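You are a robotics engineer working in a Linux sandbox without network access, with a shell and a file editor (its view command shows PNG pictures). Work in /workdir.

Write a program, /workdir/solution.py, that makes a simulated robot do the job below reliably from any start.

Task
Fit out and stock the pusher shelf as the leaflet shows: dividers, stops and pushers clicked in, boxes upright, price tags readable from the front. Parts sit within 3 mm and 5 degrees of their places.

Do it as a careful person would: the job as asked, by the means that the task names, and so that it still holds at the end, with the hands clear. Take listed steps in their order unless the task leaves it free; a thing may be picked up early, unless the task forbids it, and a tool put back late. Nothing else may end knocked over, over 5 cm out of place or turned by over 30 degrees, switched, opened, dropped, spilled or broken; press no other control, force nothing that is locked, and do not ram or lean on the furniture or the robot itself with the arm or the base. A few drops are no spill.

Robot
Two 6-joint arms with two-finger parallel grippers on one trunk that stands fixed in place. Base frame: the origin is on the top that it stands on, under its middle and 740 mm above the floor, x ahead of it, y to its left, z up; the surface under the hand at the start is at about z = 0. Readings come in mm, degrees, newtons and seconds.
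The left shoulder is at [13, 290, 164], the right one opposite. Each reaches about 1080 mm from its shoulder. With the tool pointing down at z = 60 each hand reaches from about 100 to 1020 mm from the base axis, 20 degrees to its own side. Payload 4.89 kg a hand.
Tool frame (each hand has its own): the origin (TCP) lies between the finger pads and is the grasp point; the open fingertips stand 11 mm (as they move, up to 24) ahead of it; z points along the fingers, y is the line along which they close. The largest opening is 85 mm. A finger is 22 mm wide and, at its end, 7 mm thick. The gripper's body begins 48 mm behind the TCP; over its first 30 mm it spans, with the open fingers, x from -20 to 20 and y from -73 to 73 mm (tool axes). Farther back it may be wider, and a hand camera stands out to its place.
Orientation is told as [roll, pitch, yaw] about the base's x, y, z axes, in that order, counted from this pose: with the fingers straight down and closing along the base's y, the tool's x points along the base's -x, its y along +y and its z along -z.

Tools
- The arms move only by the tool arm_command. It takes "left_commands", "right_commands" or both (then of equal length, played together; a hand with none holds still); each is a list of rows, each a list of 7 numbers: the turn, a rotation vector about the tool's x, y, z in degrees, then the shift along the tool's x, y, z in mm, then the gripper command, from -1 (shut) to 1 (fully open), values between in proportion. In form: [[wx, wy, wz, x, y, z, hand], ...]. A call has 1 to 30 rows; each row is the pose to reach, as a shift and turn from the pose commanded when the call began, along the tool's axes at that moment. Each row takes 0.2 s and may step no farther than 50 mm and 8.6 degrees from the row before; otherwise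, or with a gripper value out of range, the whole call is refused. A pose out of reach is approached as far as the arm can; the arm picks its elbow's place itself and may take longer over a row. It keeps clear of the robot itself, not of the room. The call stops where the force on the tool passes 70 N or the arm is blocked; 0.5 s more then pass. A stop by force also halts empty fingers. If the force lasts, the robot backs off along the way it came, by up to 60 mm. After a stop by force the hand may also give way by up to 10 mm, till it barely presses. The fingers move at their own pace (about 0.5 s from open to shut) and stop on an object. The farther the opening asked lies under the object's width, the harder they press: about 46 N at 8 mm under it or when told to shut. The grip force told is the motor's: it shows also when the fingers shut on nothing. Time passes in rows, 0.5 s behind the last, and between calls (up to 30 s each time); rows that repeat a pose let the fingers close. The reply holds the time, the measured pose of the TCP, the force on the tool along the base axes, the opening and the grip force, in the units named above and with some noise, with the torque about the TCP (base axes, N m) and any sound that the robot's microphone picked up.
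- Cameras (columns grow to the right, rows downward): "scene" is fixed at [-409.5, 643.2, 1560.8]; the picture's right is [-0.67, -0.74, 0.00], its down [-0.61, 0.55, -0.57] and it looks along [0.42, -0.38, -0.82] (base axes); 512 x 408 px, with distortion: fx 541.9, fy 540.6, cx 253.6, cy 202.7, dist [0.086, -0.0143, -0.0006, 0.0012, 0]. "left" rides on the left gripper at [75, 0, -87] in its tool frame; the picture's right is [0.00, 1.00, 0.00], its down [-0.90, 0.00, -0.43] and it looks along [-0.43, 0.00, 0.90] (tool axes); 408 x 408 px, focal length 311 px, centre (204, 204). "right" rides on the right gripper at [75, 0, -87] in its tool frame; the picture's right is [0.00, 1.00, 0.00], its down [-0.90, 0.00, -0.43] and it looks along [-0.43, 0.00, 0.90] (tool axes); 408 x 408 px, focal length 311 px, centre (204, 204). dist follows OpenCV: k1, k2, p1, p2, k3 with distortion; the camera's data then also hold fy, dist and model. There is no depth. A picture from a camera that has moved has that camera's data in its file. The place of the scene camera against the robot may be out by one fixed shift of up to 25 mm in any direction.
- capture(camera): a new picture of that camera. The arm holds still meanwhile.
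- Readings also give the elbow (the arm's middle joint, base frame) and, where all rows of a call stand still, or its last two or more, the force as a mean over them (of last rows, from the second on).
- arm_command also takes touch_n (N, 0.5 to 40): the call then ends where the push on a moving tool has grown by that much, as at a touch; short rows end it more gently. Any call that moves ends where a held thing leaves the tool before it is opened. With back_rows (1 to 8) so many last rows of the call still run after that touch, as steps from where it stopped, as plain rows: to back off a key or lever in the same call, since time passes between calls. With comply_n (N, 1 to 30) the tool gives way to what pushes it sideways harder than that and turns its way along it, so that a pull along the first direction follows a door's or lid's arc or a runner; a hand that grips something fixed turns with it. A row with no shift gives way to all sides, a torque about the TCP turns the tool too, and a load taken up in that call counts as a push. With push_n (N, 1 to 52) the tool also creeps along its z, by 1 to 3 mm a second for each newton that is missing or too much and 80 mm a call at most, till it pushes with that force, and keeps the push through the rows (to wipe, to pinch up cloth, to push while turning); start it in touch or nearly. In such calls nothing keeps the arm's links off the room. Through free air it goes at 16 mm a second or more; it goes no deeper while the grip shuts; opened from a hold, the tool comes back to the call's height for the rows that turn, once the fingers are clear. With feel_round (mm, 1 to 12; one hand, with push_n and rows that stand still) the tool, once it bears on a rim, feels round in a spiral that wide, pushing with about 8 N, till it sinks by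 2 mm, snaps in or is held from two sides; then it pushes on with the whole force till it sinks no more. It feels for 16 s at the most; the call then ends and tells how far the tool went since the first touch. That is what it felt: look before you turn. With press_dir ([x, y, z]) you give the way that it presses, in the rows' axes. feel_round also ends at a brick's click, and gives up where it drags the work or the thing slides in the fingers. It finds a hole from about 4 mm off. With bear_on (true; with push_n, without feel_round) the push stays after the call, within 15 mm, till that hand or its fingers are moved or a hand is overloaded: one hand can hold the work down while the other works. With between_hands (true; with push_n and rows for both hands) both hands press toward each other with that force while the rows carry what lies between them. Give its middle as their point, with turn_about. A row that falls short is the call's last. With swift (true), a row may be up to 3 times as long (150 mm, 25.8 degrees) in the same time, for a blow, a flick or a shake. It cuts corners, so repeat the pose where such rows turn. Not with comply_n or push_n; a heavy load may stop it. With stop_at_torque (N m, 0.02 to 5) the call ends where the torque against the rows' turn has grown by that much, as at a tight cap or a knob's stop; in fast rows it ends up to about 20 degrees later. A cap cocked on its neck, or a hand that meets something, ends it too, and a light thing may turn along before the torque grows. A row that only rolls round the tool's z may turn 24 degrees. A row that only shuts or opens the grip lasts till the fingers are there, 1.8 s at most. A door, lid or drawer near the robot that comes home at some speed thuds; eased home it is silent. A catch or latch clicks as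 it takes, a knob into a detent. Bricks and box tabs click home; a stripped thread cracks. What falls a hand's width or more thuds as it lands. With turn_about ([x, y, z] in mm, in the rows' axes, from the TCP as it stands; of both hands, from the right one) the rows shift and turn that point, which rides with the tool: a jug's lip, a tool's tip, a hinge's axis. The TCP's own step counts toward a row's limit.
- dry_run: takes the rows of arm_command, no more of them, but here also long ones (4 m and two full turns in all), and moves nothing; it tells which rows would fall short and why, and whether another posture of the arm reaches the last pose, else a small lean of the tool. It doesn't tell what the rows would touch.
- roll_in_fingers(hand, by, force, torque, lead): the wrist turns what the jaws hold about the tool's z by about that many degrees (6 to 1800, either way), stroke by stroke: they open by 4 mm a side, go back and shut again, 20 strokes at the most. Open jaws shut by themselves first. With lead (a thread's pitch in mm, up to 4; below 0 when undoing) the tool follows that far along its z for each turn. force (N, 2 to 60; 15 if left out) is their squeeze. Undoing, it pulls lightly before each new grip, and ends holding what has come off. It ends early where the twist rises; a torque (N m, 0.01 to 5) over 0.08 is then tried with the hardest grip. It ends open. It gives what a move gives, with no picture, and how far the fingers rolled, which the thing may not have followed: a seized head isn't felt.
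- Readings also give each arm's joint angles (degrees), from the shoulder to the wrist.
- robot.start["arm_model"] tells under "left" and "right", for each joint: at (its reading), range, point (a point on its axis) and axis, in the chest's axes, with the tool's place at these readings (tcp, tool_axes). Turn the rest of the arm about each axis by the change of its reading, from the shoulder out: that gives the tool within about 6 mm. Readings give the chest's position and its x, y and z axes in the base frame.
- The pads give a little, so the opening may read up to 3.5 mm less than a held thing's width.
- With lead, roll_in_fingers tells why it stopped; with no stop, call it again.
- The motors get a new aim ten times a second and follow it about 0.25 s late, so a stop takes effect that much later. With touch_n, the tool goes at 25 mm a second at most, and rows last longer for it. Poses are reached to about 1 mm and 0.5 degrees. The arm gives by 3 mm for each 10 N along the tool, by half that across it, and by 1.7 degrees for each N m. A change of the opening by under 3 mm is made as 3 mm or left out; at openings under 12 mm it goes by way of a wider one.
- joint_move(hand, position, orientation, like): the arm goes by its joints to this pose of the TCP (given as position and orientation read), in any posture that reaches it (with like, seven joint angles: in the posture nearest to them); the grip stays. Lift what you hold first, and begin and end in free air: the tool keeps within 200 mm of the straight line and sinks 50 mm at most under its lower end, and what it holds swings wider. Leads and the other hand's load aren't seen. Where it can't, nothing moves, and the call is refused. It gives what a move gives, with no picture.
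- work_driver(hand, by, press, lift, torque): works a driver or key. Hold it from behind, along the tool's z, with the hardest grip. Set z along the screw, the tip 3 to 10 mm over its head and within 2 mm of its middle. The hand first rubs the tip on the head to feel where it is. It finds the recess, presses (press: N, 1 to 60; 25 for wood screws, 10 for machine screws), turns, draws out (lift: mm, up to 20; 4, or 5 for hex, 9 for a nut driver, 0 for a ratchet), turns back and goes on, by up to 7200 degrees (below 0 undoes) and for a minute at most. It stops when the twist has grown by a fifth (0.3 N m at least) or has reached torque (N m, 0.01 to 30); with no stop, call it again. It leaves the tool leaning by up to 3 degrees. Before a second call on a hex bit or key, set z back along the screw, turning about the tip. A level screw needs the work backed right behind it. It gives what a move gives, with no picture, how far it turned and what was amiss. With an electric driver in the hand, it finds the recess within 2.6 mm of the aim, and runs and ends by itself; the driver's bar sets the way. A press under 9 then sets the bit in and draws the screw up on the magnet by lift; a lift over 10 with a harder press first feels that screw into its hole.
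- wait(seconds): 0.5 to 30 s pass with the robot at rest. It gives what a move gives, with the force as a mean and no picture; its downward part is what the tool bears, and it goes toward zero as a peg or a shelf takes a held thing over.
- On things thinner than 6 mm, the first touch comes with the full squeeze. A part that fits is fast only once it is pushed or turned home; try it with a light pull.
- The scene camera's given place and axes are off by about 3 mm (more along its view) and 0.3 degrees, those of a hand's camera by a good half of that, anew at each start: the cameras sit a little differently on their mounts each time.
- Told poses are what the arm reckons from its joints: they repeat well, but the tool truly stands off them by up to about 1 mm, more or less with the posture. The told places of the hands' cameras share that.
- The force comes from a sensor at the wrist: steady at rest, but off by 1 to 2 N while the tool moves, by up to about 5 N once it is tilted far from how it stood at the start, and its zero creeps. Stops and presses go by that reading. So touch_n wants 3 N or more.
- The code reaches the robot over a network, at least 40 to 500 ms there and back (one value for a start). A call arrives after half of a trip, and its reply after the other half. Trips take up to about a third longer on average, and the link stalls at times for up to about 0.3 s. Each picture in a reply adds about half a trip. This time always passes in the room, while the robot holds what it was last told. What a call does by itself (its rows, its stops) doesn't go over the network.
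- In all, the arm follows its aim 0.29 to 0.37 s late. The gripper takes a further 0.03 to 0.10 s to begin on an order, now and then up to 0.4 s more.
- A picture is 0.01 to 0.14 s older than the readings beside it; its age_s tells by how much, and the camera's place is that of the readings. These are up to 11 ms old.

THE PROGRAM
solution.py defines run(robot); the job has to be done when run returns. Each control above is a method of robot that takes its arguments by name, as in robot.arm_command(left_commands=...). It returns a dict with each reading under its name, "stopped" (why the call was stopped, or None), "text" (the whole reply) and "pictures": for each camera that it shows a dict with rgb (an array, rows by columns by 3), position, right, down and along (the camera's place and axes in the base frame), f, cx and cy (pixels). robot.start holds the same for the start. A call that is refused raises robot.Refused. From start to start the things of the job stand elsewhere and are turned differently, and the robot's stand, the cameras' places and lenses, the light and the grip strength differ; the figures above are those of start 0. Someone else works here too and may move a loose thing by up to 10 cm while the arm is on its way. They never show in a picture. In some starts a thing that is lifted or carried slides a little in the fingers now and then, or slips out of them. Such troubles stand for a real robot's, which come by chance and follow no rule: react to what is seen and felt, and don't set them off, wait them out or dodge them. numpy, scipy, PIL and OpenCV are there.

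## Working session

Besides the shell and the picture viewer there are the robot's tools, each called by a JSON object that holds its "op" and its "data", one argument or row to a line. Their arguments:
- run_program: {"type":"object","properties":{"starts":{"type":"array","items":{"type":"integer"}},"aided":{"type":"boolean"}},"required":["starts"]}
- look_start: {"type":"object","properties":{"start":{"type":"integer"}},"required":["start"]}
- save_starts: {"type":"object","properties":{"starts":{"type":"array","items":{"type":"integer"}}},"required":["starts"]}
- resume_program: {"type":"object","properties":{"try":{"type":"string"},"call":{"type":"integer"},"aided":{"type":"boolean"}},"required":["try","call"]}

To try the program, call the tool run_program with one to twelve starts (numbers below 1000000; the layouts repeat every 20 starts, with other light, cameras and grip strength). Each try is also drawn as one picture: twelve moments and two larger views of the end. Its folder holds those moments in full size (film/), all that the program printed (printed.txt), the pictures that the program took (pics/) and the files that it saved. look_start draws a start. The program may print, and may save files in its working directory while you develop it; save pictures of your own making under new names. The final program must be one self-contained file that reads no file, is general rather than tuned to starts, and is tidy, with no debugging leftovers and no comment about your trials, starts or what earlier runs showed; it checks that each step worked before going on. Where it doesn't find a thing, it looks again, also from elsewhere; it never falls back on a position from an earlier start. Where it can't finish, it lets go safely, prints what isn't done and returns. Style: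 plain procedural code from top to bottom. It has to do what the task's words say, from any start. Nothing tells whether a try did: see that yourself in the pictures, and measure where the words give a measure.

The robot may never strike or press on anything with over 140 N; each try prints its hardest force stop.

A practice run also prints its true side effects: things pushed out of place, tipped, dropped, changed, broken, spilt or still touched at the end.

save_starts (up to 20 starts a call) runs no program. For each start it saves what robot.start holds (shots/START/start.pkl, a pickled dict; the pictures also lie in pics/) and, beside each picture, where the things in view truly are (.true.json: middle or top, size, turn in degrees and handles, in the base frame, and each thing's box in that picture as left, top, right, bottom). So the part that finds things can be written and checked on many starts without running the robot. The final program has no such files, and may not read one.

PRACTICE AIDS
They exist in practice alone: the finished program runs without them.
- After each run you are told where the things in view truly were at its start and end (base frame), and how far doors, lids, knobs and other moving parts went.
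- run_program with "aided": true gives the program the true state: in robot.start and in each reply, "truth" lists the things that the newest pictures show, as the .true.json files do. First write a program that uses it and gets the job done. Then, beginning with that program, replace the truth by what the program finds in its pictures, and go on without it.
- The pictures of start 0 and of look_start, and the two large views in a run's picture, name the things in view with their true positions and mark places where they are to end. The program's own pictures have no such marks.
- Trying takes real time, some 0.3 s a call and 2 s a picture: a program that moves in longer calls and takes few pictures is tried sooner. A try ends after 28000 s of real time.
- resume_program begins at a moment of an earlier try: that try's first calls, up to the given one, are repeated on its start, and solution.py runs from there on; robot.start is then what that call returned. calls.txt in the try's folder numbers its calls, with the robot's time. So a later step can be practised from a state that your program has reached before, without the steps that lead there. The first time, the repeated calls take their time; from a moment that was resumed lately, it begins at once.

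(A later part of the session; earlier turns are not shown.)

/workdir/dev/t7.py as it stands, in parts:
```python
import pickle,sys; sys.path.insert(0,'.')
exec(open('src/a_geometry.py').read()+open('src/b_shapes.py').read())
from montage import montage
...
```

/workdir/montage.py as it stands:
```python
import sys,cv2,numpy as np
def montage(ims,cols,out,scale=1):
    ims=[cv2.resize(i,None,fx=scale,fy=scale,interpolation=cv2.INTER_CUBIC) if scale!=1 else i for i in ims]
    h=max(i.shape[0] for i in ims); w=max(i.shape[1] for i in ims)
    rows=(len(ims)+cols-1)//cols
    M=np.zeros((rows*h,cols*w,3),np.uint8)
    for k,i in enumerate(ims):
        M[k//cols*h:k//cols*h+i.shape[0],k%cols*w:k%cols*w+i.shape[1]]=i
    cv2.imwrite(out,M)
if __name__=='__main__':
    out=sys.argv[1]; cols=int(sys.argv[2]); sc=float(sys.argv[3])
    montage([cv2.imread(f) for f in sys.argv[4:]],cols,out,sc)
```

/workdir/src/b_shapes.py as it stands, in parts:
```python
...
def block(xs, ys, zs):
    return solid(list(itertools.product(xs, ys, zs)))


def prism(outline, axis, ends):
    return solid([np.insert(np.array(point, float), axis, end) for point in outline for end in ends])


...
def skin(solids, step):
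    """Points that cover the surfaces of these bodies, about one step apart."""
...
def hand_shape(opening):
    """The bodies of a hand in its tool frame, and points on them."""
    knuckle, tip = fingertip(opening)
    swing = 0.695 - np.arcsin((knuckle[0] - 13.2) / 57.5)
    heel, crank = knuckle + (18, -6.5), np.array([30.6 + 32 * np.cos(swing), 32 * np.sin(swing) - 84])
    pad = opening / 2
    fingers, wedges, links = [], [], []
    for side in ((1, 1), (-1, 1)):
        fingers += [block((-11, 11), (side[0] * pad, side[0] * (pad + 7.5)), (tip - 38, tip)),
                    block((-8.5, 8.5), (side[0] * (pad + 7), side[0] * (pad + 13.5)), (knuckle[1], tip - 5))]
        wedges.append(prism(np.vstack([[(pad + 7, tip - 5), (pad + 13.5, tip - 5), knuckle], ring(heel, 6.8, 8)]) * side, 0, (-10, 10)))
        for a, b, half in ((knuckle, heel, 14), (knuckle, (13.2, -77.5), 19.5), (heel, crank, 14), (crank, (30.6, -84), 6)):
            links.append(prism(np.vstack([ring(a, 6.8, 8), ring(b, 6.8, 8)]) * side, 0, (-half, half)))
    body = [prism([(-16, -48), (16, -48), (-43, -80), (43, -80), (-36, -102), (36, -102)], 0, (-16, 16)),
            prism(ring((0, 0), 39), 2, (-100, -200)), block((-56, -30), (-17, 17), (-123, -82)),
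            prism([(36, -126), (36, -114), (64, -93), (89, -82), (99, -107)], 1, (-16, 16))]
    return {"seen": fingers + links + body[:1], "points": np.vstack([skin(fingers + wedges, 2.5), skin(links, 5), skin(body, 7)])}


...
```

```bash
cd /workdir && cat src/g_job.py; cat dev/lib.py; cat dev/t13.py; cat dev/x_profile.py
```

```text
# ---------------------------------------------------------------- finding things

def table_stations(hand):
    stations = (((330, 0, 430), (330, 0, 0)), ((420, 230, 400), (400, 230, 0)), ((440, 450, 400), (420, 450, 0)),
                ((340, 520, 380), (210, 500, 0)), ((320, 300, 380), (190, 300, 0)), ((210, 100, 380), (160, 90, 0)))
    return [(np.multiply(place, (1, SIDE[hand], 1)), np.multiply(target, (1, SIDE[hand], 1)), 0) for place, target in stations]


def stations_round(target, headings, height, aside):
    return [(target + apply(frame(turn=(0, 0, heading)), (-aside, 0, height)), target, heading) for heading in headings]


def survey():
    """Find the shelf, the leaflet and the loose parts, and settle how each camera sits on its hand."""
    views = []
    for hand in HANDS:
        own = look_from(hand, table_stations(hand))
        if len(own) < 3:
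            raise Stuck(f"the {hand} camera can't be brought over the table")
        learn_table_colour(hand, own)
        views += own
    for view in views:
        read_colours(view)
    for again in (False, True):
        if again:
            views += look_from("right", stations_round(np.array([350, 0, 0]), (-70, 0, 70), 450, 60))
        shelf = find_footprint(views, (114, 126), SHELF_TOP, (180, -250), (460, 250))
        leaflet = find_footprint(views, (97, 210), 0, (450, -320), (750, 320))
        if shelf is not None and leaflet is not None:
            break
    else:
        raise Stuck("the shelf and the leaflet weren't both found")
    world["leaflet"], world["shelf"] = leaflet, {hand: shelf for hand in HANDS}
    learn_table_outline(views)
    for hand in HANDS[::-1]:
        for height, aside in ((250, 100), (300, 50)):
            views += look_from(hand, stations_round(shelf[:3, 3], SIDE[hand] * np.array([-85, 0, 85, 170]), height, aside))
            world["shelf"][hand], share = fit_shelf(hand, [view for view in views if view["hand"] == hand], shelf)
            if share > 0.55:
                break
        else:
            raise Stuck(f"the shelf's pockets don't show clearly to the {hand} camera")
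    del world["fixtures"]
    for place in ((-290, -110, 300), (-240, -150, 260), (-330, -40, 340)):
        seen = look_from("left", [(apply(leaflet, place), apply(leaflet, (-75, -110, 50)), 0)])
        world["lanes"] = seen and read_lane_colours(seen[0])
        if world["lanes"]:
            break
    else:
        raise Stuck("the order of the goods can't be read from the leaflet")
    update(views)
    find_lost(views=views)


def all_found():
    return not any(missing(kind, colour) for kind, colour, _ in STOCK)


def update(views):
    """Bring the list of loose things in line with new pictures. Tells where things have gone from."""
    left_from = []
    for thing in [thing for thing in world["things"] if not thing["placed"]]:
        seeing = [view for view in views if shows(view, thing)]
        if seeing and agreement(thing, seeing)[1] > 0.17:
            moved = fit(thing, seeing)
            if convincing(moved, seeing) or agreement(thing, seeing)[1] > 0.3:
                left_from.append(middle_of(thing))
                forget(thing)
                world["things"] += [moved] * convincing(moved, seeing)
    known = len(world["things"])
    search(views)
    for thing in world["things"][known:]:
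        orient(thing, views)
    return left_from


def forget(thing):
    world["things"] = [other for other in world["things"] if other is not thing]


def find_lost(near=None, views=()):
    """Look for missing things: round the place where they were last, then over the whole table from new sides."""
    views = list(views)
    rounds = [(hand, table_stations(hand)) for hand in HANDS if not views or near is not None]
    rounds += [(hand, stations_round(np.array([x, SIDE[hand] * y, 0]), (-60, 60), 380, 70))
               for y, x in itertools.product((380, 130), (430, 220)) for hand in HANDS]
    if near is not None:
        hand = HANDS[int(near[1] < 0)] if abs(near[1]) > 200 else world["active"]
        centre = np.array([max(near[0], 160), near[1], 0])
        rounds.sort(key=lambda entry: entry[0] != hand)
        rounds.insert(0, (hand, stations_round(centre, (-60, 0, 60), 350, 0) + stations_round(centre, (-150, 150), 340, 100)))
    for hand, stations in rounds:
        if all_found():
            return
        if hand not in world["held"]:
            views += look_from(hand, stations)
            update(views)


# ---------------------------------------------------------------- taking and setting down

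def name_of(thing):
    return f"{COLOUR_NAMES[thing['colour']]} {thing['kind']}"


def squeeze_of(grasp):
    """Cartons are held just under their width, all else with the full force."""
    return max(0, grasp["width"] - (2.5 if grasp["kind"] == "box" else 10))


def holds(hand, grasp):
    opening = world["reply"][hand + "_opening"]
    return world["reply"][hand + "_finger_force"] > 6 and max(1, grasp["width"] - 4) < opening < grasp["width"] + 2.5


def track(thing, views):
    """Fit the thing that is about to be taken. False if it or another one is no longer where it was."""
    before = thing["pose"]
    gone = update(views[-1:])
    if not gone and any(shows(view, thing) for view in views):
        fitted = fit(thing, views, reaches=(8, 5, 3, 2))
        if convincing(fitted, views[-1:]):
            thing.update(fitted)
            orient(thing, views)
        elif shows(views[-1], thing):
            gone = [middle_of(thing)]
            forget(thing)
    if gone and not all_found():
        rise(views[-1]["hand"])
        find_lost(gone[0], views[-1:])
    distance, angle = gap(before, thing["pose"])
    return not gone and distance < 4 and angle < 5


def take(plan):
    """Go to the thing, look at it from high and from low, and lift it. True if it is in the hand."""
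    hand, thing, grasp = plan["hand"], plan["thing"], plan["grasp"]
    planned = thing["pose"] @ grasp["grip"]
    way, maps = legs(planned, plan["way"], 10), relief()
    low = next((k for k in range(3, len(way)) if margin_of(hand_points(way[k], OPEN), maps) >= 8
                and body_room(hand, way[k], OPEN, maps) >= 27), len(way) - 1)
    views = [look(hand)]
    if not track(thing, views):
        return False
    if drive(hand, [*way[low + 1::4][::-1], way[low]]):
        views.append(look(hand))
        if track(thing, views) and close_on(plan, [planned] + way[:low + 1]):
            return lift(hand, plan["way"])
    rise(hand)
    return False


def close_on(plan, way):
    """Feel down the way, shifted to where the thing was last seen, and shut the fingers on it."""
    hand, thing, grasp = plan["hand"], plan["thing"], plan["grasp"]
    way = [thing["pose"] @ grasp["grip"] @ inv(way[0]) @ pose for pose in way[::-1]]
    set_opening(hand, plan["opening"])
    drive(hand, way[:1])
    drive(hand, way[1:], touch_n=7)
    if gap(tool_of(hand), way[-1])[0] < 3:
        reached = tool_of(hand)
        set_opening(hand, squeeze_of(grasp))
        if holds(hand, grasp):
            off = inv(way[-1]) @ reached
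            grip = grasp["grip"] @ frame(off[:3, 3] * (1, 0, 1), turn_of(off) * (0, 1, 0))
            world["held"][hand] = {**grasp, "grip": grip, "colour": thing["colour"]}
            forget(thing)
            return True
        set_opening(hand, plan["opening"])
    drive(hand, way[::-3] + way[:1])
    return False


def lift(hand, way):
    drive(hand, [raised(world["aim"][hand], 16)], 8) and drive(hand, way, 30)
    return still_held(hand)


def still_held(hand):
    """Whether the hand still has its part. If not, the part is looked for."""
    if holds(hand, world["held"][hand]):
        return True
    print(f"The {name_of(world['held'].pop(hand))} slipped out of the {hand} hand.")
    near = tool_of(hand)[:3, 3]
    rise(hand)
    find_lost(near)
    return False


def check_grip(hand):
    """Measure in the hand's own picture how the part has slid between the pads."""
    held, view = world["held"][hand], look(hand)
    tool = view["told"] @ inv(CAMERA_MOUNT)
    seen = fit({**held, "pose": tool @ inv(held["grip"])}, [view], (0, 2, 4), (12, 8, 5, 3, 2), tool)
    return seen


def bring_over(hand, goal):
    """Carry the held part over its goal. Gives the way up from there, or None."""
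    held, maps = world["held"][hand], relief()
    tool = goal @ held["grip"]
    way = way_out(hand, tool, release_opening(held), maps, apply(inv(held["grip"]), PARTS[held["kind"]]["probes"]))
    return way if way and travel(hand, way[-1], [*way[-2::-1], tool], maps) else None


def lower(hand, goal, way):
    """Lower the held part till it bears. Tells how far above its goal it has stopped."""
    held, maps = world["held"][hand], relief()
    tool = goal @ held["grip"]
    free = next((height for height in range(16, 130, 8) if margin_of(load_points(hand, raised(tool, height)), maps) >= 8
                 and margin_of(hand_points(raised(tool, height), held["width"]), maps) >= 8), 130)
    if drive(hand, [*way[-2::-1], raised(tool, min(free, way[0][2, 3] - tool[2, 3]))], 35):
        drive(hand, [raised(tool, 9)], 10, touch_n=4) and drive(hand, [raised(tool, -1.5)], 2.5, touch_n=4)
    return tool_of(hand)[2, 3] - tool[2, 3]


def heard_click():
    return bool(world["reply"].get("heard"))


def click_in(hand, goal):
    """Push the held part home, feeling round for the pocket if it stands on the rim."""
    if heard_click():
        return True
    down = [float(value) for value in -world["aim"][hand][2, :3]]
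    command(hand, [world["aim"][hand]] * 10, push_n=50, feel_round=4, press_dir=down)
    return heard_click()


def let_go(hand, pose, placed, way):
    held = world["held"].pop(hand)
    thing = {"kind": held["kind"], "colour": held["colour"], "pose": pose, "placed": placed}
    world["things"].append(thing)
    set_opening(hand, release_opening(held))
    shift = tool_of(hand)[:3, 3] - (pose @ held["grip"])[:3, 3]
    drive(hand, [frame(shift * (1, 1, 0)) @ pose for pose in way], 30)
    return thing


def put_on_table(hand, goal=None):
    """Set the held part down on a free spot, upright if the grip allows."""
    held = world["held"][hand]
    thing = {**held, "pose": tool_of(hand) @ inv(held["grip"])}
    rests = [rest @ turn for rest in PARTS[held["kind"]]["rests"] for turn in PARTS[held["kind"]]["alike"]]
    goals = None
    for _ in range(5):
        if goal is None:
            goals = goals or table_goals(thing, hand, [(6 * (1 - rest[2, 2]), rest) for rest in rests])
            goal = best_goal(hand, held, goals, relief())[1]
            goals = [entry for entry in goals if entry[1] is not goal]
        way = None if goal is None else bring_over(hand, goal)
        if not still_held(hand):
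            return
        if way:
            lower(hand, goal, way)
            let_go(hand, goal, False, way)
            return
        goal = None
    raise Stuck(f"there is no spot for the {name_of(held)}")


def put_in_shelf(hand, place):
    """Bring the held part to its place in the shelf. True if it is in."""
    held = world["held"][hand]
    goals = sorted(shelf_goals(held["kind"], [place], hand), key=lambda goal: best_goal(hand, held, [goal], relief())[0]
                   + gap(tool_of(hand), goal[1] @ held["grip"])[1] / 400)
    goal = goals[0][1]
    check_grip(hand)
    way = bring_over(hand, goal)
    if not still_held(hand):
        return False
    if way:
        check_grip(hand)
        above = lower(hand, goal, way)
        if above < 2.5 if held["kind"] == "box" else above < POCKET_DEPTH + 3 and click_in(hand, goal):
            thing = let_go(hand, goal, True, way)
            return confirm(hand, thing)
        drive(hand, way, 30)
    if still_held(hand):
        put_on_table(hand)
    return False


def confirm(hand, thing):
    set_opening(hand, OPEN)
    view = look(hand)
    seen = fit(thing, [view], reaches=(6, 4, 3, 2))
    return True


def hand_over(giver, goal):
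    """Pass a divider that was taken by its foot to the other hand, which takes it by its blade."""
    taker, held = other_of(giver), world["held"][giver]
    if not travel(giver, goal @ held["grip"]) or not still_held(giver):
        return False
    pose = tool_of(giver) @ inv(held["grip"])
    world["opening"][taker] = 24
    for roll in (0, 180):
        grip = frame((-np.sign(held["grip"][0, 3]) * 8, 0, 50), (0, 0, roll)) @ TOOL_DOWN
        tool = pose @ grip
        if arm_joints(taker, tool) is not None and travel(taker, tool @ frame((0, 0, -90)), [tool]):
            break
    else:
        return False
    look(taker)
    drive(taker, [tool @ frame((0, 0, -45))]) and drive(taker, [tool], 10, touch_n=6)
    grasp = {**held, "grip": inv(pose) @ tool_of(taker), "width": 3}
    set_opening(taker, 0)
    leaving = giver if holds(taker, grasp) else taker
    set_opening(leaving, 22)
    if leaving == giver:
        world["held"] = {taker: {**grasp, "grip": grip}}
    drive(leaving, [world["aim"][leaving] @ frame((0, 0, -90))], 25)
    park(leaving)
    return leaving == giver


# ---------------------------------------------------------------- the job

def start_on(plans):
    """Bring a hand over the thing for the first of the plans that the arm can follow. Gives that plan."""
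    for plan in plans[:6]:
        hand, way = plan["hand"], plan["way"]
        park(other_of(hand))
        world["opening"][hand], world["active"] = OPEN, hand
        if travel(hand, way[-1], [*way[-2::-1], plan["thing"]["pose"] @ plan["grasp"]["grip"]]):
            return plan
    return None


def fill(kind, colour, place):
    """Get one part of this kind and colour to this place in the shelf."""
    for _ in range(12):
        loose = [thing for thing in world["things"] if (thing["kind"], thing["colour"], thing["placed"]) == (kind, colour, False)]
        if not loose:
            find_lost()
            continue
        upright = [thing for thing in loose if thing["pose"][2, 2] > 0.9]
        plans = [plan for thing in upright for plan in plans_for(thing, lambda hand: shelf_goals(kind, [place], hand))]
        plan = start_on(sorted(plans, key=lambda plan: plan["cost"]))
        if plan:
            if take(plan) and put_in_shelf(plan["hand"], place):
                return
            continue
        if kind == "divider" and not upright:
            plan = start_on(sorted((plan for thing in loose for plan in plans_for(thing, handover_goals)), key=lambda plan: plan["cost"]))
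            if plan and take(plan):
                hand = plan["hand"]
                if hand_over(hand, plan["goal"]):
                    if put_in_shelf(other_of(hand), place):
                        return
                elif hand in world["held"]:
                    put_on_table(hand)
            if plan:
                continue
        plan = start_on(sorted((plan for thing in loose for plan in staging_plans(thing)), key=lambda plan: plan["cost"]))
        if plan is None:
            break
        if take(plan):
            put_on_table(plan["hand"], plan["goal"])
    raise Stuck(f"no {COLOUR_NAMES[colour]} {kind} could be brought to its place")


def steps():
    """The leaflet's steps in their order: kind, colour and place in the shelf."""
    goods = list(zip(world["lanes"], LANES))
    return ([("divider", WHITE, (26, wall, -POCKET_DEPTH)) for wall in LANE_WALLS[::-1]]
            + [("tag", colour, (-91, lane, -POCKET_DEPTH)) for colour, lane in goods]
            + [("stop", ORANGE, (-46, lane, -POCKET_DEPTH)) for lane in LANES]
            + [("box", colour, (row, lane, 0)) for row in (-27, 6) for colour, lane in goods]
            + [("pusher", BLACK, (47, lane, -POCKET_DEPTH)) for lane in LANES])


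def begin(robot):
    world.clear()
    world.update({"robot": robot, "reply": robot.start, "aim": {hand: tool_pose(robot.start, hand) for hand in HANDS},
                  "opening": dict.fromkeys(HANDS, OPEN), "mount": dict.fromkeys(HANDS, np.eye(4)), "table colour": {},
                  "things": [], "held": {}, "active": "left"})
    for hand in HANDS:
        drive(hand, [raised(tool_of(hand), max(0, 340 - tool_of(hand)[2, 3]))])


def run(robot):
    begin(robot)
    try:
        survey()
        for step in steps():
            fill(*step)
    except Stuck as reason:
        print("Not done:", reason)
    for hand in HANDS:
        park(hand)
import pickle,sys,glob,json,time,os
sys.path.insert(0,'/workdir')
for _f in sorted(glob.glob('/workdir/src/*.py')): exec(compile(open(_f).read(),_f,'exec'))
from montage import montage
PAL=np.array([(40,0,40),(90,130,90),(255,255,255),(0,0,0),(0,0,255),(0,160,255),(0,255,0),(255,80,0),(130,130,130)],'u1')
def draw(view,things,label=False,scale=1):
    im=PAL[view['label']] if label else ((view['rgb'][...,::-1]/255.)**.8*255).astype('u1')
    im=cv2.resize(im,None,fx=scale,fy=scale,interpolation=cv2.INTER_CUBIC if not label else 0)
    for t in things:
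        sol=t.get('solids') or PARTS[t['kind']]['solids']
        for b in sol:
            px=(np.clip(project(view,apply(t['pose'],b['corners'])),-3000,3000)+.5)*scale-.5
            cv2.polylines(im,[cv2.convexHull(np.round(px*8).astype('i4'))],True,(255,0,255),1,cv2.LINE_AA,3)
    return im[::-1,::-1].copy()
def desc(t):
    m=middle_of(t); P=t['pose']
    return f"{COLOUR_NAMES[t['colour']]} {t['kind']} ({m[0]:.1f},{m[1]:.1f},{m[2]:.1f}) yaw {np.degrees(np.arctan2(P[1,0],P[0,0])) if abs(P[2,0])<.7 else np.degrees(np.arctan2(-P[0,1],P[1,1])):.1f} tilt {np.degrees(np.arccos(np.clip(P[2,2],-1,1))):.0f} n{t.get('matched')} s{t.get('support',0):.2f}"
def reset():
    world.clear(); world.update({'mount':{h:np.eye(4) for h in HANDS},'table colour':{},'shelf':{},'things':[],'held':{}})
exec(open('/workdir/dev/lib.py').read())
t0=time.time()
for k in PARTS: print(k,len(grasps_of(k)),round(time.time()-t0,1))
PL={'divider':[(26,w,-6) for w in LANE_WALLS],'stop':[(-46,l,-6) for l in LANES],'pusher':[(47,l,-6) for l in LANES],'tag':[(-91,l,-6) for l in LANES],'box':[(u,l,0) for u in(-27,6) for l in LANES]}
def pd(p):
    g=p['grasp']; return f"{p['hand']} w{g['width']} open{p['opening']} tilt {tilt_of(p['thing']['pose']@g['grip']):.0f}->{tilt_of(p['goal']@g['grip']):.0f} tip{apply(g['grip'],(0,0,fingertip(g['width'])[1])).round(1)} way{len(p['way'])} cost {p['cost']:.1f}"
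for s in map(int,sys.argv[1:]):
    W,V=pickle.load(open(f'data/w{s}.pkl','rb')); world.clear(); world.update(W); world['held']={}
    for t in world['things']: orient(t,V)
    print('start',s)
    for kind in('divider','tag','stop','box','pusher'):
        for k,pl in enumerate(PL[kind]):
            t0=time.time(); c=[t for t in world['things'] if t['kind']==kind and not t['placed'] and(kind not in('tag','box') or t['colour']==(RED,BLUE,GREEN)[k%3])]
            if not c: continue
            ps=sorted([p for t in c for p in plans_for(t,lambda h:shelf_goals(kind,[pl],h))],key=lambda p:p['cost']); how='direct'
            if not ps: ps=plans_for(c[0],handover_goals) if kind=='divider' else staging_plans(c[0]); how='STAGE'
            t=ps[0]['thing'] if ps else c[0]
            print('  ',desc(t)[:44].ljust(44),how,pd(ps[0]) if ps else 'NONE',round(time.time()-t0,1))
            t['pose']=world['shelf']['left']@frame(pl); t['placed']=True
import pickle,time
def save(name):
    pickle.dump({k:v for k,v in world.items() if k not in('robot','fixtures')},open(name,'wb'))
def run(robot):
    begin(robot); survey(); save('world.pkl'); print('found',len(world['things']),world['reply']['clock'])
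    S=world['shelf']['left']; h='left'
    print(S[:3,3],world['shelf']['right'][:3,3])
    for w,yaw in((56,90),(18,90),(18,0)):
        set_opening(h,w); tip=fingertip(w)[1]; print('opening',world['reply']['left_opening'],yaw)
        for d in (2.5,6,10,15,20,25):
            reach=w/2+7.5 if yaw else 11
            T=lambda back,z: S@frame((-114-back,-70,z),(0,0,yaw))@TOOL_DOWN
            if d==2.5: print(travel(h,T(reach+20,170)))
            drive(h,[T(reach+20,tip-d)])
            drive(h,[T(reach-1.5,tip-d)],1.5,touch_n=3)
            p=apply(inv(S),tool_of(h)[:3,3]); print('  depth',round(tip-p[2],1),'outer',round(-114-p[0]-(w/2 if yaw else 0),1),world['reply']['left_contact_force'],world['reply']['stopped'])
            drive(h,[T(reach+20,tip-d)])
        drive(h,[T(reach+20,170)])
```

```bash
cd /workdir && cat runs/010_start16/printed.txt; ls runs runs/010_start16 data view | head -150; cat dev/t8.py dev/all8.sh dev/sv.py dev/pk.py montage.py
```

```text
found 19 106.0
[323.14110201  52.17624989  27.98891948] [323.21315067  51.08360366  28.00259391]
opening 56.3 90
True
  depth 2.3 outer 6.5 [-1.6, -1.1, -0.1] None
  depth 6.4 outer 11.2 [-1.4, -0.1, 0.1] stopped in row 14 (left hand): the force on the tool changed by as much as was asked; the commanded pose now lies on the row's line, as far along as the tool got
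  depth 10.3 outer 13.1 [-0.3, -0.1, 0.7] stopped in row 13 (left hand): the force on the tool changed by as much as was asked; the commanded pose now lies on the row's line, as far along as the tool got
  depth 15.3 outer 14.7 [-0.9, -0.1, 0.2] stopped in row 12 (left hand): the force on the tool changed by as much as was asked; the commanded pose now lies on the row's line, as far along as the tool got
  depth 19.5 outer 15.5 [-1.6, 0.0, 0.0] stopped in row 11 (left hand): the force on the tool changed by as much as was asked; the commanded pose now lies on the row's line, as far along as the tool got
  depth 25.2 outer 15.4 [-1.0, -0.7, -0.2] stopped in row 11 (left hand): the force on the tool changed by as much as was asked; the commanded pose now lies on the row's line, as far along as the tool got
opening 18.3 90
True
  depth 2.4 outer 6.1 [-1.8, 1.1, 0.8] None
  depth 6.1 outer 11.5 [-0.6, 0.3, 0.3] stopped in row 14 (left hand): the force on the tool changed by as much as was asked; the commanded pose now lies on the row's line, as far along as the tool got
  depth 9.9 outer 13.1 [-1.4, 0.0, 0.5] stopped in row 13 (left hand): the force on the tool changed by as much as was asked; the commanded pose now lies on the row's line, as far along as the tool got
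  depth 14.7 outer 14.7 [-1.2, -0.5, 0.2] stopped in row 12 (left hand): the force on the tool changed by as much as was asked; the commanded pose now lies on the row's line, as far along as the tool got
  depth 20.5 outer 15.4 [-1.3, 0.0, -0.4] stopped in row 11 (left hand): the force on the tool changed by as much as was asked; the commanded pose now lies on the row's line, as far along as the tool got
  depth 25.1 outer 15.3 [-1.1, -0.4, -0.1] stopped in row 11 (left hand): the force on the tool changed by as much as was asked; the commanded pose now lies on the row's line, as far along as the tool got
opening 18.3 0
True
  depth 3.1 outer 10.9 [-0.6, 0.2, 0.1] stopped in row 15 (left hand): the force on the tool changed by as much as was asked; the commanded pose now lies on the row's line, as far along as the tool got
  depth 6.3 outer 12.8 [-1.1, -0.5, -0.2] stopped in row 15 (left hand): the force on the tool changed by as much as was asked; the commanded pose now lies on the row's line, as far along as the tool got
  depth 10.1 outer 12.7 [-0.6, 0.0, -0.1] stopped in row 15 (left hand): the force on the tool changed by as much as was asked; the commanded pose now lies on the row's line, as far along as the tool got
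  depth 14.6 outer 12.7 [-1.0, -0.1, -0.3] stopped in row 15 (left hand): the force on the tool changed by as much as was asked; the commanded pose now lies on the row's line, as far along as the tool got
  depth 20.5 outer 12.7 [-1.1, -0.7, 0.0] stopped in row 15 (left hand): the force on the tool changed by as much as was asked; the commanded pose now lies on the row's line, as far along as the tool got
  depth 25.1 outer 12.9 [-0.7, 0.0, 0.4] stopped in row 15 (left hand): the force on the tool changed by as much as was asked; the commanded pose now lies on the row's line, as far along as the tool got
data:
px.pkl
survey0.pkl
survey15.pkl
survey16.pkl
survey17.pkl
survey19.pkl
survey5.pkl
survey7.pkl
survey9.pkl
w0.pkl
w15.pkl
w16.pkl
w17.pkl
w19.pkl
w5.pkl
w7.pkl
w9.pkl

runs:
002_start1
003_start1
004_start1
005_start1
006_start1
007_start1
008_start0
008_start15
008_start16
008_start17
008_start19
008_start5
008_start7
008_start9
009_start1
010_start16

runs/010_start16:
calls.txt
film
film.png
pics
printed.txt
solution.py
world.pkl

view:
a.png
b.png
c.png
leaf.png
leaf2.png
o.png
s1.png
s2.png
exec(open('/workdir/dev/lib.py').read())
for s in map(int,sys.argv[1:]):
    reset(); t0=time.time()
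    V=[view_from(h,c,r) for h,c,r in pickle.load(open(f'data/survey{s}.pkl','rb'))]
    for h in HANDS: learn_table_colour(h,[v for v in V if v['hand']==h])
    for v in V: read_colours(v)
    sh=find_footprint(V,(114,126),SHELF_TOP,(200,-200),(450,200))
    world['leaflet']=find_footprint(V,(97,210),0,(450,-300),(750,300))
    print('start',s,'shelf',sh[:3,3],turn_of(sh)[2],'leaflet',world['leaflet'][:3,3],turn_of(world['leaflet'])[2],read_lane_colours(V[1]),round(time.time()-t0,1))
    for h,ii in(('left',(0,2,3,4,8)),('right',(9,10,11,12,16))):
        world['shelf'][h],q=fit_shelf(h,[V[i] for i in ii],sh)
        print(h,world['shelf'][h][:3,3].round(2),turn_of(world['shelf'][h])[2].round(2),round(q,2),world['mount'][h][:3,3].round(2),turn_of(world['mount'][h]).round(2),round(time.time()-t0,1))
    learn_table_outline(V)
    search(V); print(len(world['things']),round(time.time()-t0,1))
    tr=json.load(open(f'shots/{s}/pics/000_scene.true.json'))['things']
    for t in world['things']:
        m=middle_of(t); n=min(tr,key=lambda x:norm(np.array(x['centre'])[:2]-m[:2])); d=m-np.array(n['centre'])
        print('  ',desc(t),np.round(agreement(t,V),2),(d.round(1),n['yaw'],n['tilt']) if norm(d)<25 else '')
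    pickle.dump((dict(world),V),open(f'data/w{s}.pkl','wb'))
    ex=[{'solids':LEAFLET,'pose':world['leaflet']},{'solids':SHELF,'pose':sh}]
    montage([draw(V[i],world['things']+ex,l) for l in(False,True) for i in(1,4,6,7,8,12,13,14)],4,'view/a.png')
cd /workdir; export OMP_NUM_THREADS=1 OPENBLAS_NUM_THREADS=1
python3 dev/t8.py 0 7 15 17 > /tmp/o1 & python3 dev/t8.py 5 9 16 19 > /tmp/o2; wait; cat /tmp/o1 /tmp/o2 > /tmp/o
import sys,pickle,cv2,numpy as np
sys.path.insert(0,'/workdir')
from montage import montage
S=pickle.load(open(f'/workdir/data/survey{sys.argv[1]}.pkl','rb'))
ims=[cv2.LUT(p['rgb'][::-1,::-1,::-1].copy(),(((np.arange(256)/255.)**0.8)*255).astype('uint8')) for h,p,r in S]
montage(ims,5,'/workdir/view/a.png',1)
import sys,pickle,glob,cv2
sys.path.insert(0,'/workdir')
from montage import montage
d=sys.argv[1]; out=sys.argv[2]; cols=int(sys.argv[3]); sc=float(sys.argv[4])
ims=[]
for n in sys.argv[5:]:
    r=pickle.load(open(f'{d}/{n}.pkl','rb'))
    im=list(r['pictures'].values())[0]['rgb']
    ims.append(cv2.LUT(im[::-1,::-1,::-1].copy(),(((__import__('numpy').arange(256)/255.)**0.7)*255).astype('uint8')))
montage(ims,cols,out,sc)
import sys,cv2,numpy as np
def montage(ims,cols,out,scale=1):
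    ims=[cv2.resize(i,None,fx=scale,fy=scale,interpolation=cv2.INTER_CUBIC) if scale!=1 else i for i in ims]
    h=max(i.shape[0] for i in ims); w=max(i.shape[1] for i in ims)
    rows=(len(ims)+cols-1)//cols
    M=np.zeros((rows*h,cols*w,3),np.uint8)
    for k,i in enumerate(ims):
        M[k//cols*h:k//cols*h+i.shape[0],k%cols*w:k%cols*w+i.shape[1]]=i
    cv2.imwrite(out,M)
if __name__=='__main__':
    out=sys.argv[1]; cols=int(sys.argv[2]); sc=float(sys.argv[3])
    montage([cv2.imread(f) for f in sys.argv[4:]],cols,out,sc)
```

View /workdir/start0/pics/000_scene.png

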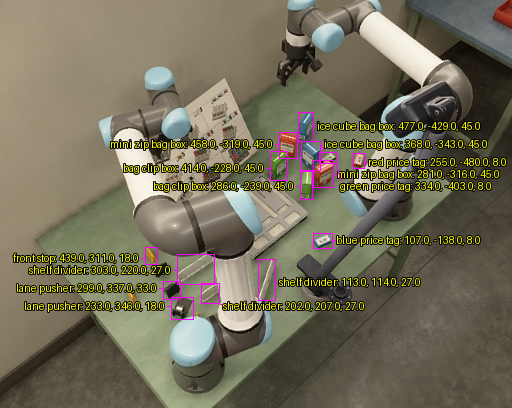

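View /workdir/view/leaf.png

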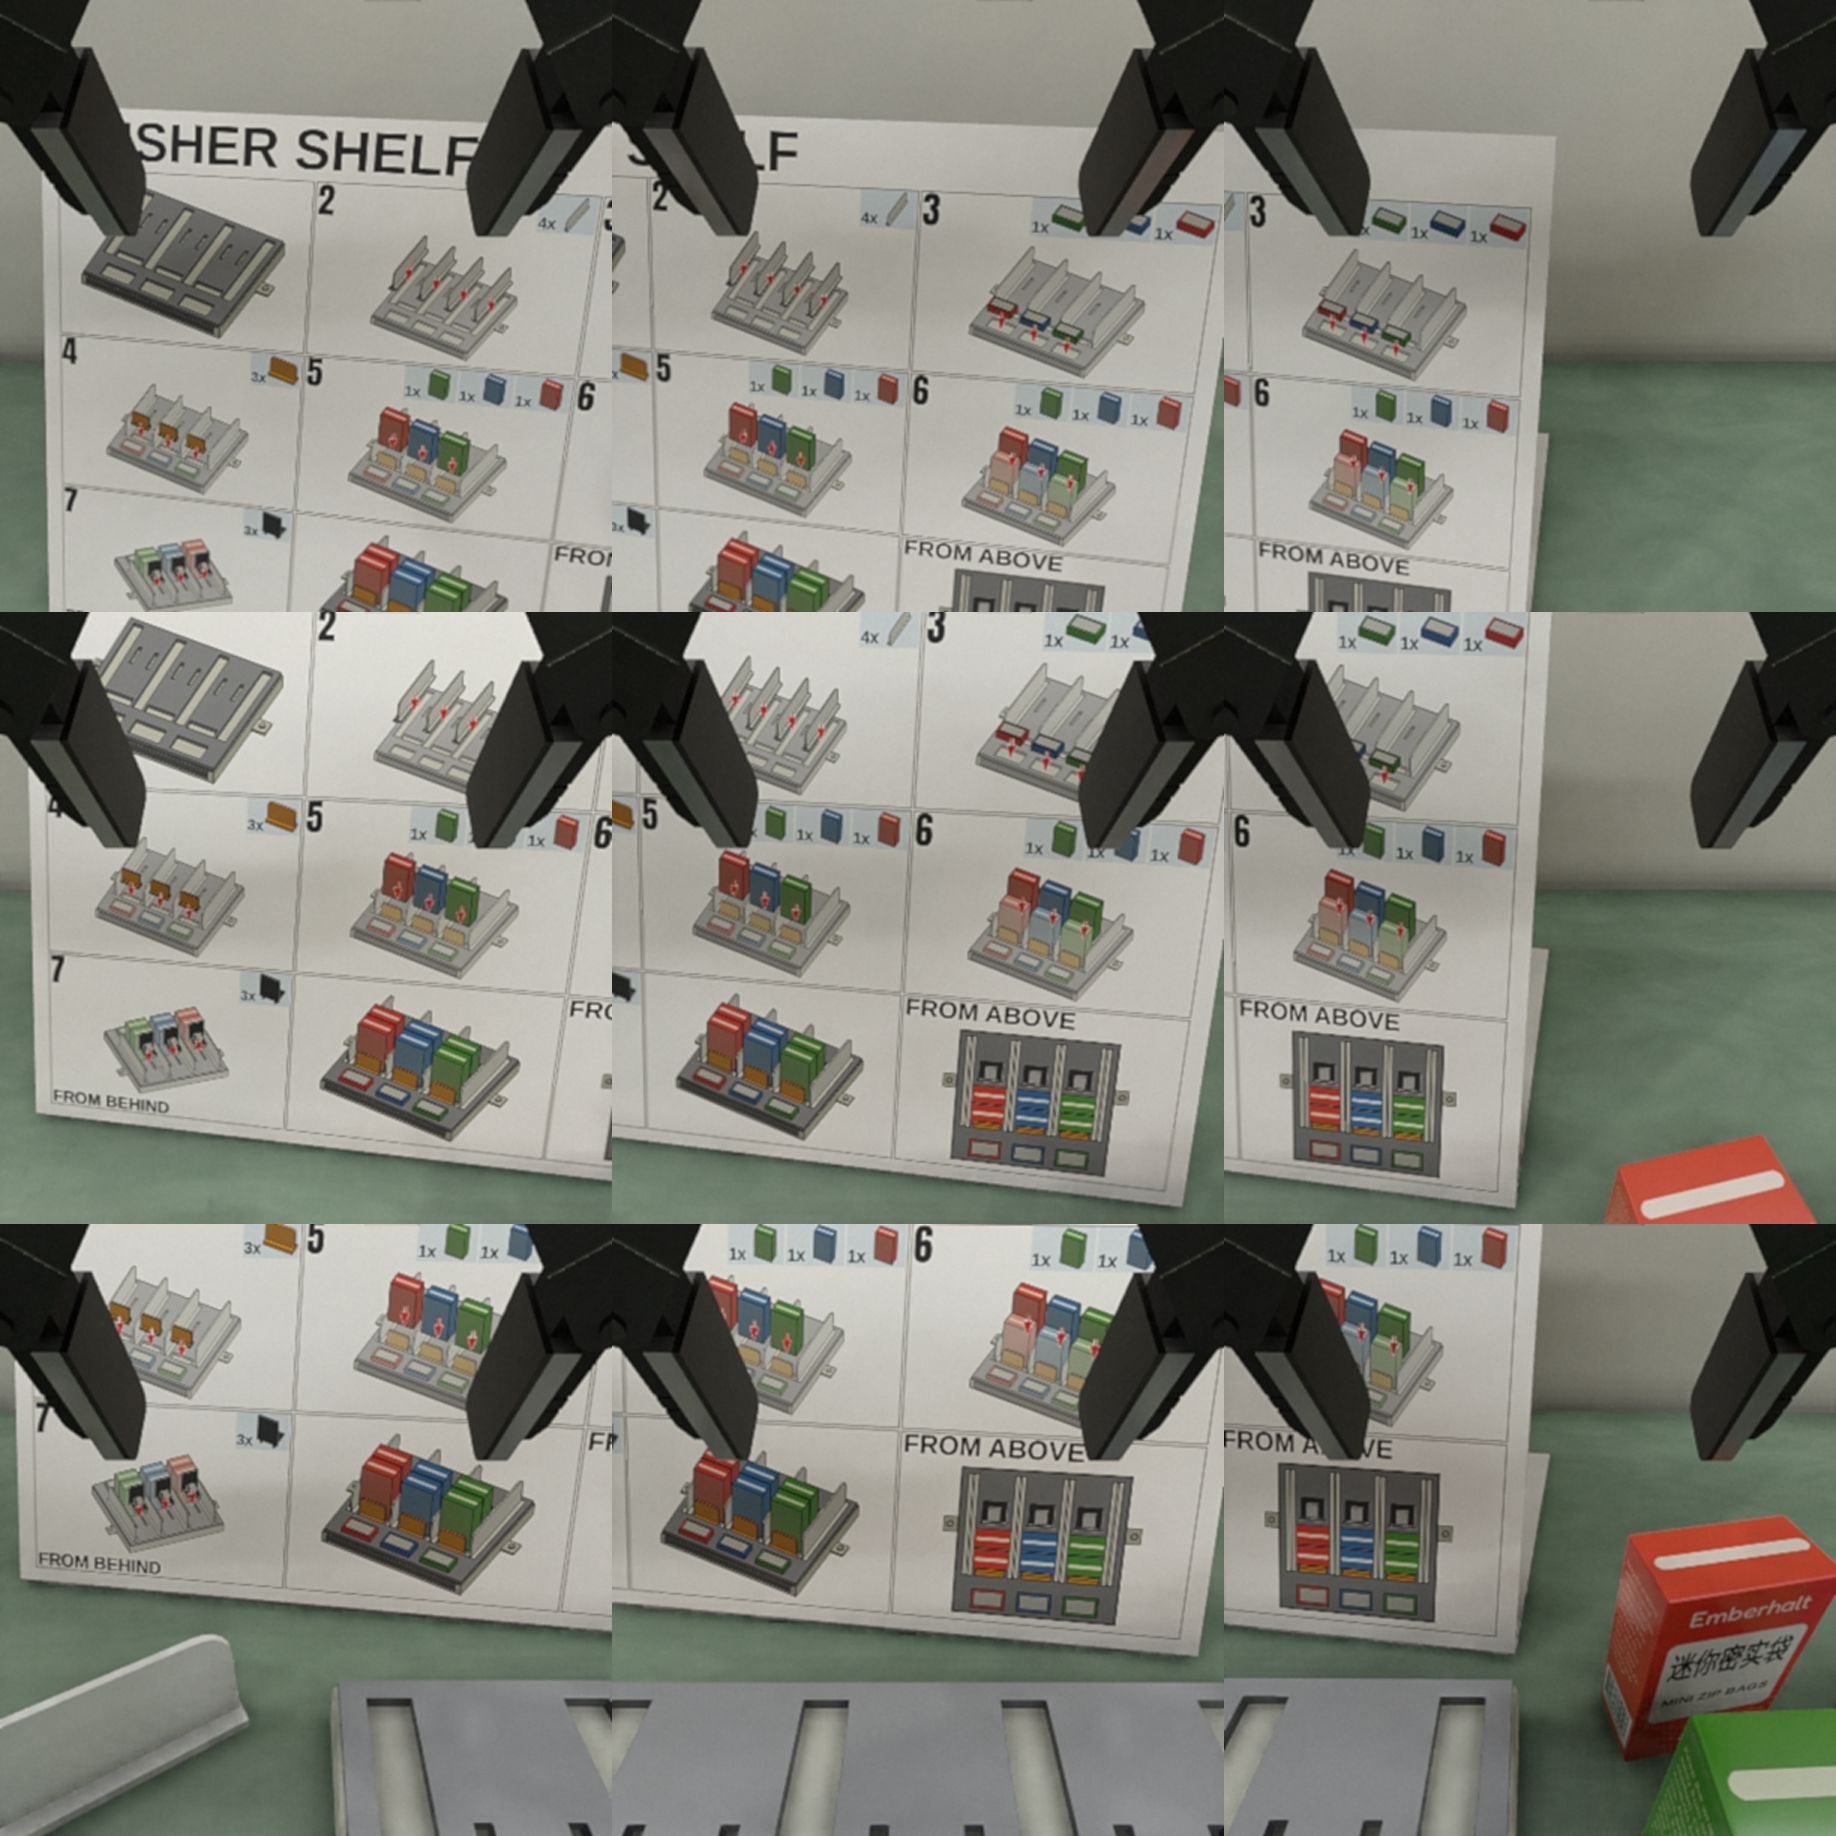

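View /workdir/runs/010_start16/film.png

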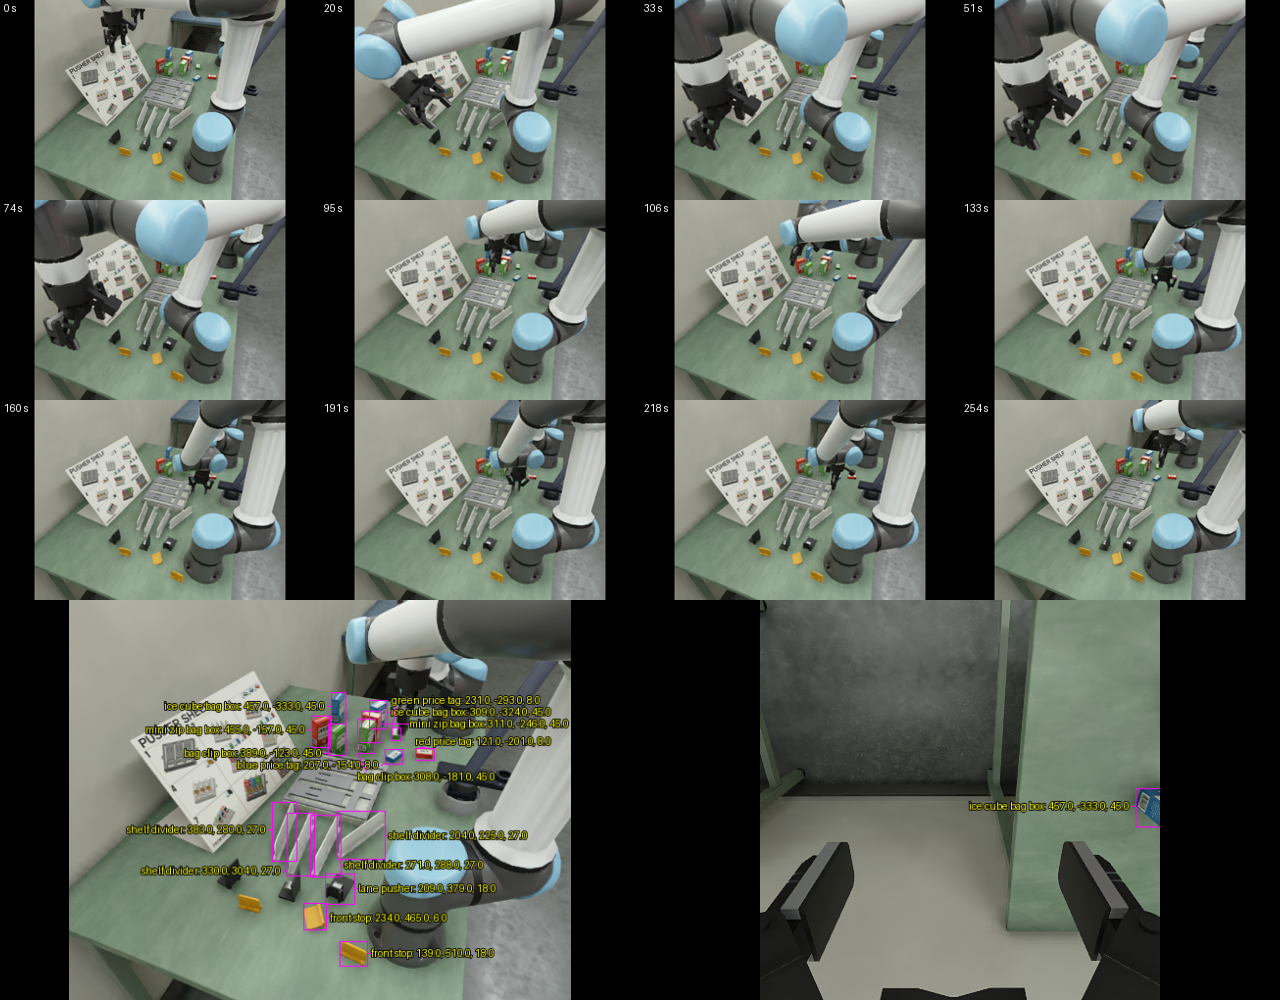

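```bash
cd /workdir && python3 - <<'E'
import re
p='src/b_shapes.py'; s=open(p).read()
old=s[s.index("    fingers, wedges, links = [], [], []"):s.index("        for a, b, half in ((knuckle, heel, 14)")]
new='''    back = [(pad + 7, tip - 2.5), (pad + 10.2, tip - 6), (pad + 12, tip - 10), (pad + 14.2, tip - 20),
            (pad + 14.2, knuckle[1]), (pad + 7, knuckle[1])]
    fingers, links = [], []
    for side in ((1, 1), (-1, 1)):
        fingers += [block((-11, 11), (side[0] * pad, side[0] * (pad + 7.5)), (tip - 38, tip)), prism(np.multiply(back, side), 0, (-8.5, 8.5))]
'''
s=s.replace(old,new).replace("skin(fingers + wedges, 2.5)","skin(fingers, 2.5)")
open(p,'w').write(s)
E
sed -i 's/LANES for u in(-27,6)/LANES/' dev/t13.py
export OMP_NUM_THREADS=1 OPENBLAS_NUM_THREADS=1; time python3 dev/t13.py 19 16
```

```text
divider 926 1.4
stop 1658 2.1
pusher 1798 4.0
tag 1344 4.4
box 1812 4.9
start 19
   white divider (122.8,89.1,27.0) yaw -99.3 ti direct left w3 open15 tilt 0->0 tip[ 0.  0. 24.] way1 cost 1.8 1.6
   white divider (456.4,203.0,27.0) yaw -102.7  direct left w3 open15 tilt 0->0 tip[ 0.  0. 24.] way1 cost 1.8 0.5
   white divider (334.4,213.2,5.2) yaw -76.6 ti STAGE left w7 open19 tilt 7->45 tip[-55.   -3.5   3.5] way1 cost 5.8 0.5
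   white divider (240.4,199.6,5.2) yaw -83.9 ti STAGE left w7 open19 tilt 7->45 tip[55.  -3.5  3.5] way1 cost 6.3 0.2
   red tag (347.0,-346.0,8.0) yaw 1.5 tilt 0 n1 direct right w52 open64 tilt 0->0 tip[0.  0.  8.5] way1 cost 2.7 0.6
   blue tag (110.9,-163.8,8.0) yaw 5.9 tilt 0 n direct right w30 open42 tilt 8->8 tip[ 0.  -0.1 10. ] way1 cost 2.9 0.8
   green tag (116.6,-295.0,8.0) yaw 3.2 tilt 0  STAGE right w30 open42 tilt 30->30 tip[ 0.  -2.2  7.1] way1 cost 5.9 2.2
   orange stop (386.9,438.4,18.0) yaw -87.1 til direct left w4.2 open16.2 tilt 0->0 tip[ 0. -0. 10.] way1 cost 2.1 2.2
   orange stop (309.4,413.5,18.0) yaw 128.8 til direct left w4.2 open16.2 tilt 8->8 tip[ 0.   2.  10.1] way1 cost 2.2 1.1
   orange stop (202.3,378.0,18.0) yaw 92.5 tilt direct left w4.2 open16.2 tilt 22->23 tip[ 0.   3.8 15.8] way1 cost 8.5 0.7
   red box (286.9,-332.7,45.0) yaw -165.0 tilt  direct right w30 open42 tilt 0->0 tip[ 0.  -0.  55.5] way1 cost 1.8 2.1
   blue box (282.6,-456.6,45.0) yaw -145.1 tilt direct right w30 open42 tilt 0->0 tip[ 0.  -0.  55.5] way1 cost 1.8 1.3
   green box (311.9,-244.4,45.0) yaw 21.0 tilt  direct right w30 open42 tilt 0->0 tip[ 0.  -0.  55.5] way1 cost 1.8 1.5
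   red box (402.9,-347.9,45.0) yaw 173.6 tilt 0 direct right w56 open68 tilt 8->8 tip[ 0.9  0.  53.1] way1 cost 2.8 2.3
   blue box (420.4,-450.7,45.0) yaw -24.8 tilt  direct right w56 open68 tilt 0->0 tip[ 0.  0. 79.] way1 cost 4.0 2.2
   green box (411.2,-261.1,45.0) yaw 7.4 tilt 0 direct right w56 open68 tilt 0->0 tip[ 0.  0. 79.] way1 cost 4.0 2.1
   black pusher (403.1,337.3,33.0) yaw 3.0 tilt direct left w18 open30 tilt 8->8 tip[ 1.4  0.  17.5] way1 cost 3.1 3.7
   black pusher (268.4,345.5,33.0) yaw 15.6 til direct left w18 open30 tilt 15->15 tip[-2.3  0.  21. ] way1 cost 3.5 3.1
   black pusher (92.2,299.3,33.0) yaw -8.9 tilt STAGE left w3.5 open15.5 tilt 30->30 tip[-16.2   0.5  54.1] way1 cost 5.4 4.3
start 16
   white divider (383.4,280.8,27.0) yaw -80.8 t direct left w3 open15 tilt 0->0 tip[ 0.  0. 24.] way1 cost 1.8 2.7
   white divider (329.8,304.4,27.0) yaw -85.3 t direct left w3 open15 tilt 0->0 tip[ 0.  0. 24.] way1 cost 1.8 1.6
   white divider (203.3,224.7,27.0) yaw 64.6 ti direct left w3 open15 tilt 8->8 tip[ 2.6  0.  24.2] way1 cost 1.9 1.3
   white divider (271.0,288.1,27.0) yaw -90.5 t direct left w3 open15 tilt 8->8 tip[-2.6  0.  24.2] way1 cost 1.9 0.5
   red tag (120.6,-201.7,8.0) yaw 100.6 tilt 0  direct right w52 open64 tilt 8->8 tip[-0.1  0.  10. ] way1 cost 3.7 0.4
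   blue tag (206.5,-154.7,8.0) yaw -21.6 tilt 0 direct right w30 open42 tilt 0->0 tip[ 0.  -0.   8.5] way1 cost 2.5 0.6
   green tag (230.3,-293.9,8.0) yaw 12.8 tilt 0 direct right w52 open64 tilt 15->15 tip[-0.3  0.  10. ] way1 cost 4.5 0.4
   orange stop (365.2,489.1,18.0) yaw -85.0 til direct left w4.2 open16.2 tilt 0->0 tip[ 0. -0. 10.] way1 cost 2.1 1.5
   orange stop (233.2,465.3,5.5) yaw 33.1 tilt  STAGE NONE 1.6
   orange stop (138.1,510.0,18.0) yaw 84.8 tilt STAGE left w4.2 open16.2 tilt 38->38 tip[ 0.   0.6 24.2] way1 cost 6.4 3.4
   red box (455.4,-157.7,45.0) yaw 148.7 tilt 0 direct right w30 open42 tilt 0->0 tip[ 0.  -0.  55.5] way1 cost 1.8 2.4
   blue box (455.8,-333.5,45.0) yaw 176.9 tilt  direct right w30 open42 tilt 0->0 tip[ 0.  -0.  55.5] way1 cost 1.8 1.6
   green box (307.8,-181.9,45.0) yaw -6.7 tilt  direct right w30 open42 tilt 0->0 tip[ 0.  -0.  55.5] way1 cost 1.8 1.6
   red box (310.9,-246.6,45.0) yaw 84.8 tilt 0  direct right w56 open68 tilt 0->0 tip[ 0.   0.  55.5] way1 cost 2.5 3.6
   blue box (308.4,-325.3,45.0) yaw 156.6 tilt  direct right w56 open68 tilt 0->0 tip[ 0.  0. 79.] way1 cost 4.0 2.9
   green box (388.6,-123.6,45.0) yaw -14.9 tilt direct right w56 open68 tilt 0->0 tip[ 0.  0. 79.] way1 cost 4.0 3.6
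   black pusher (441.1,446.8,33.0) yaw -11.2 ti direct left w18 open30 tilt 8->8 tip[ 1.4  0.  17.5] way1 cost 3.1 1.3
   black pusher (303.6,430.2,33.0) yaw 0.8 tilt direct left w18 open30 tilt 8->8 tip[ 1.7  0.  19.5] way1 cost 3.2 0.8
   black pusher (208.3,379.3,18.0) yaw 83.2 til STAGE left w18 open30 tilt 60->30 tip[-4.3  0.  18.1] way1 cost 7.2 0.9
real	1m15.011s
user	1m12.392s
sys	0m0.668s
```

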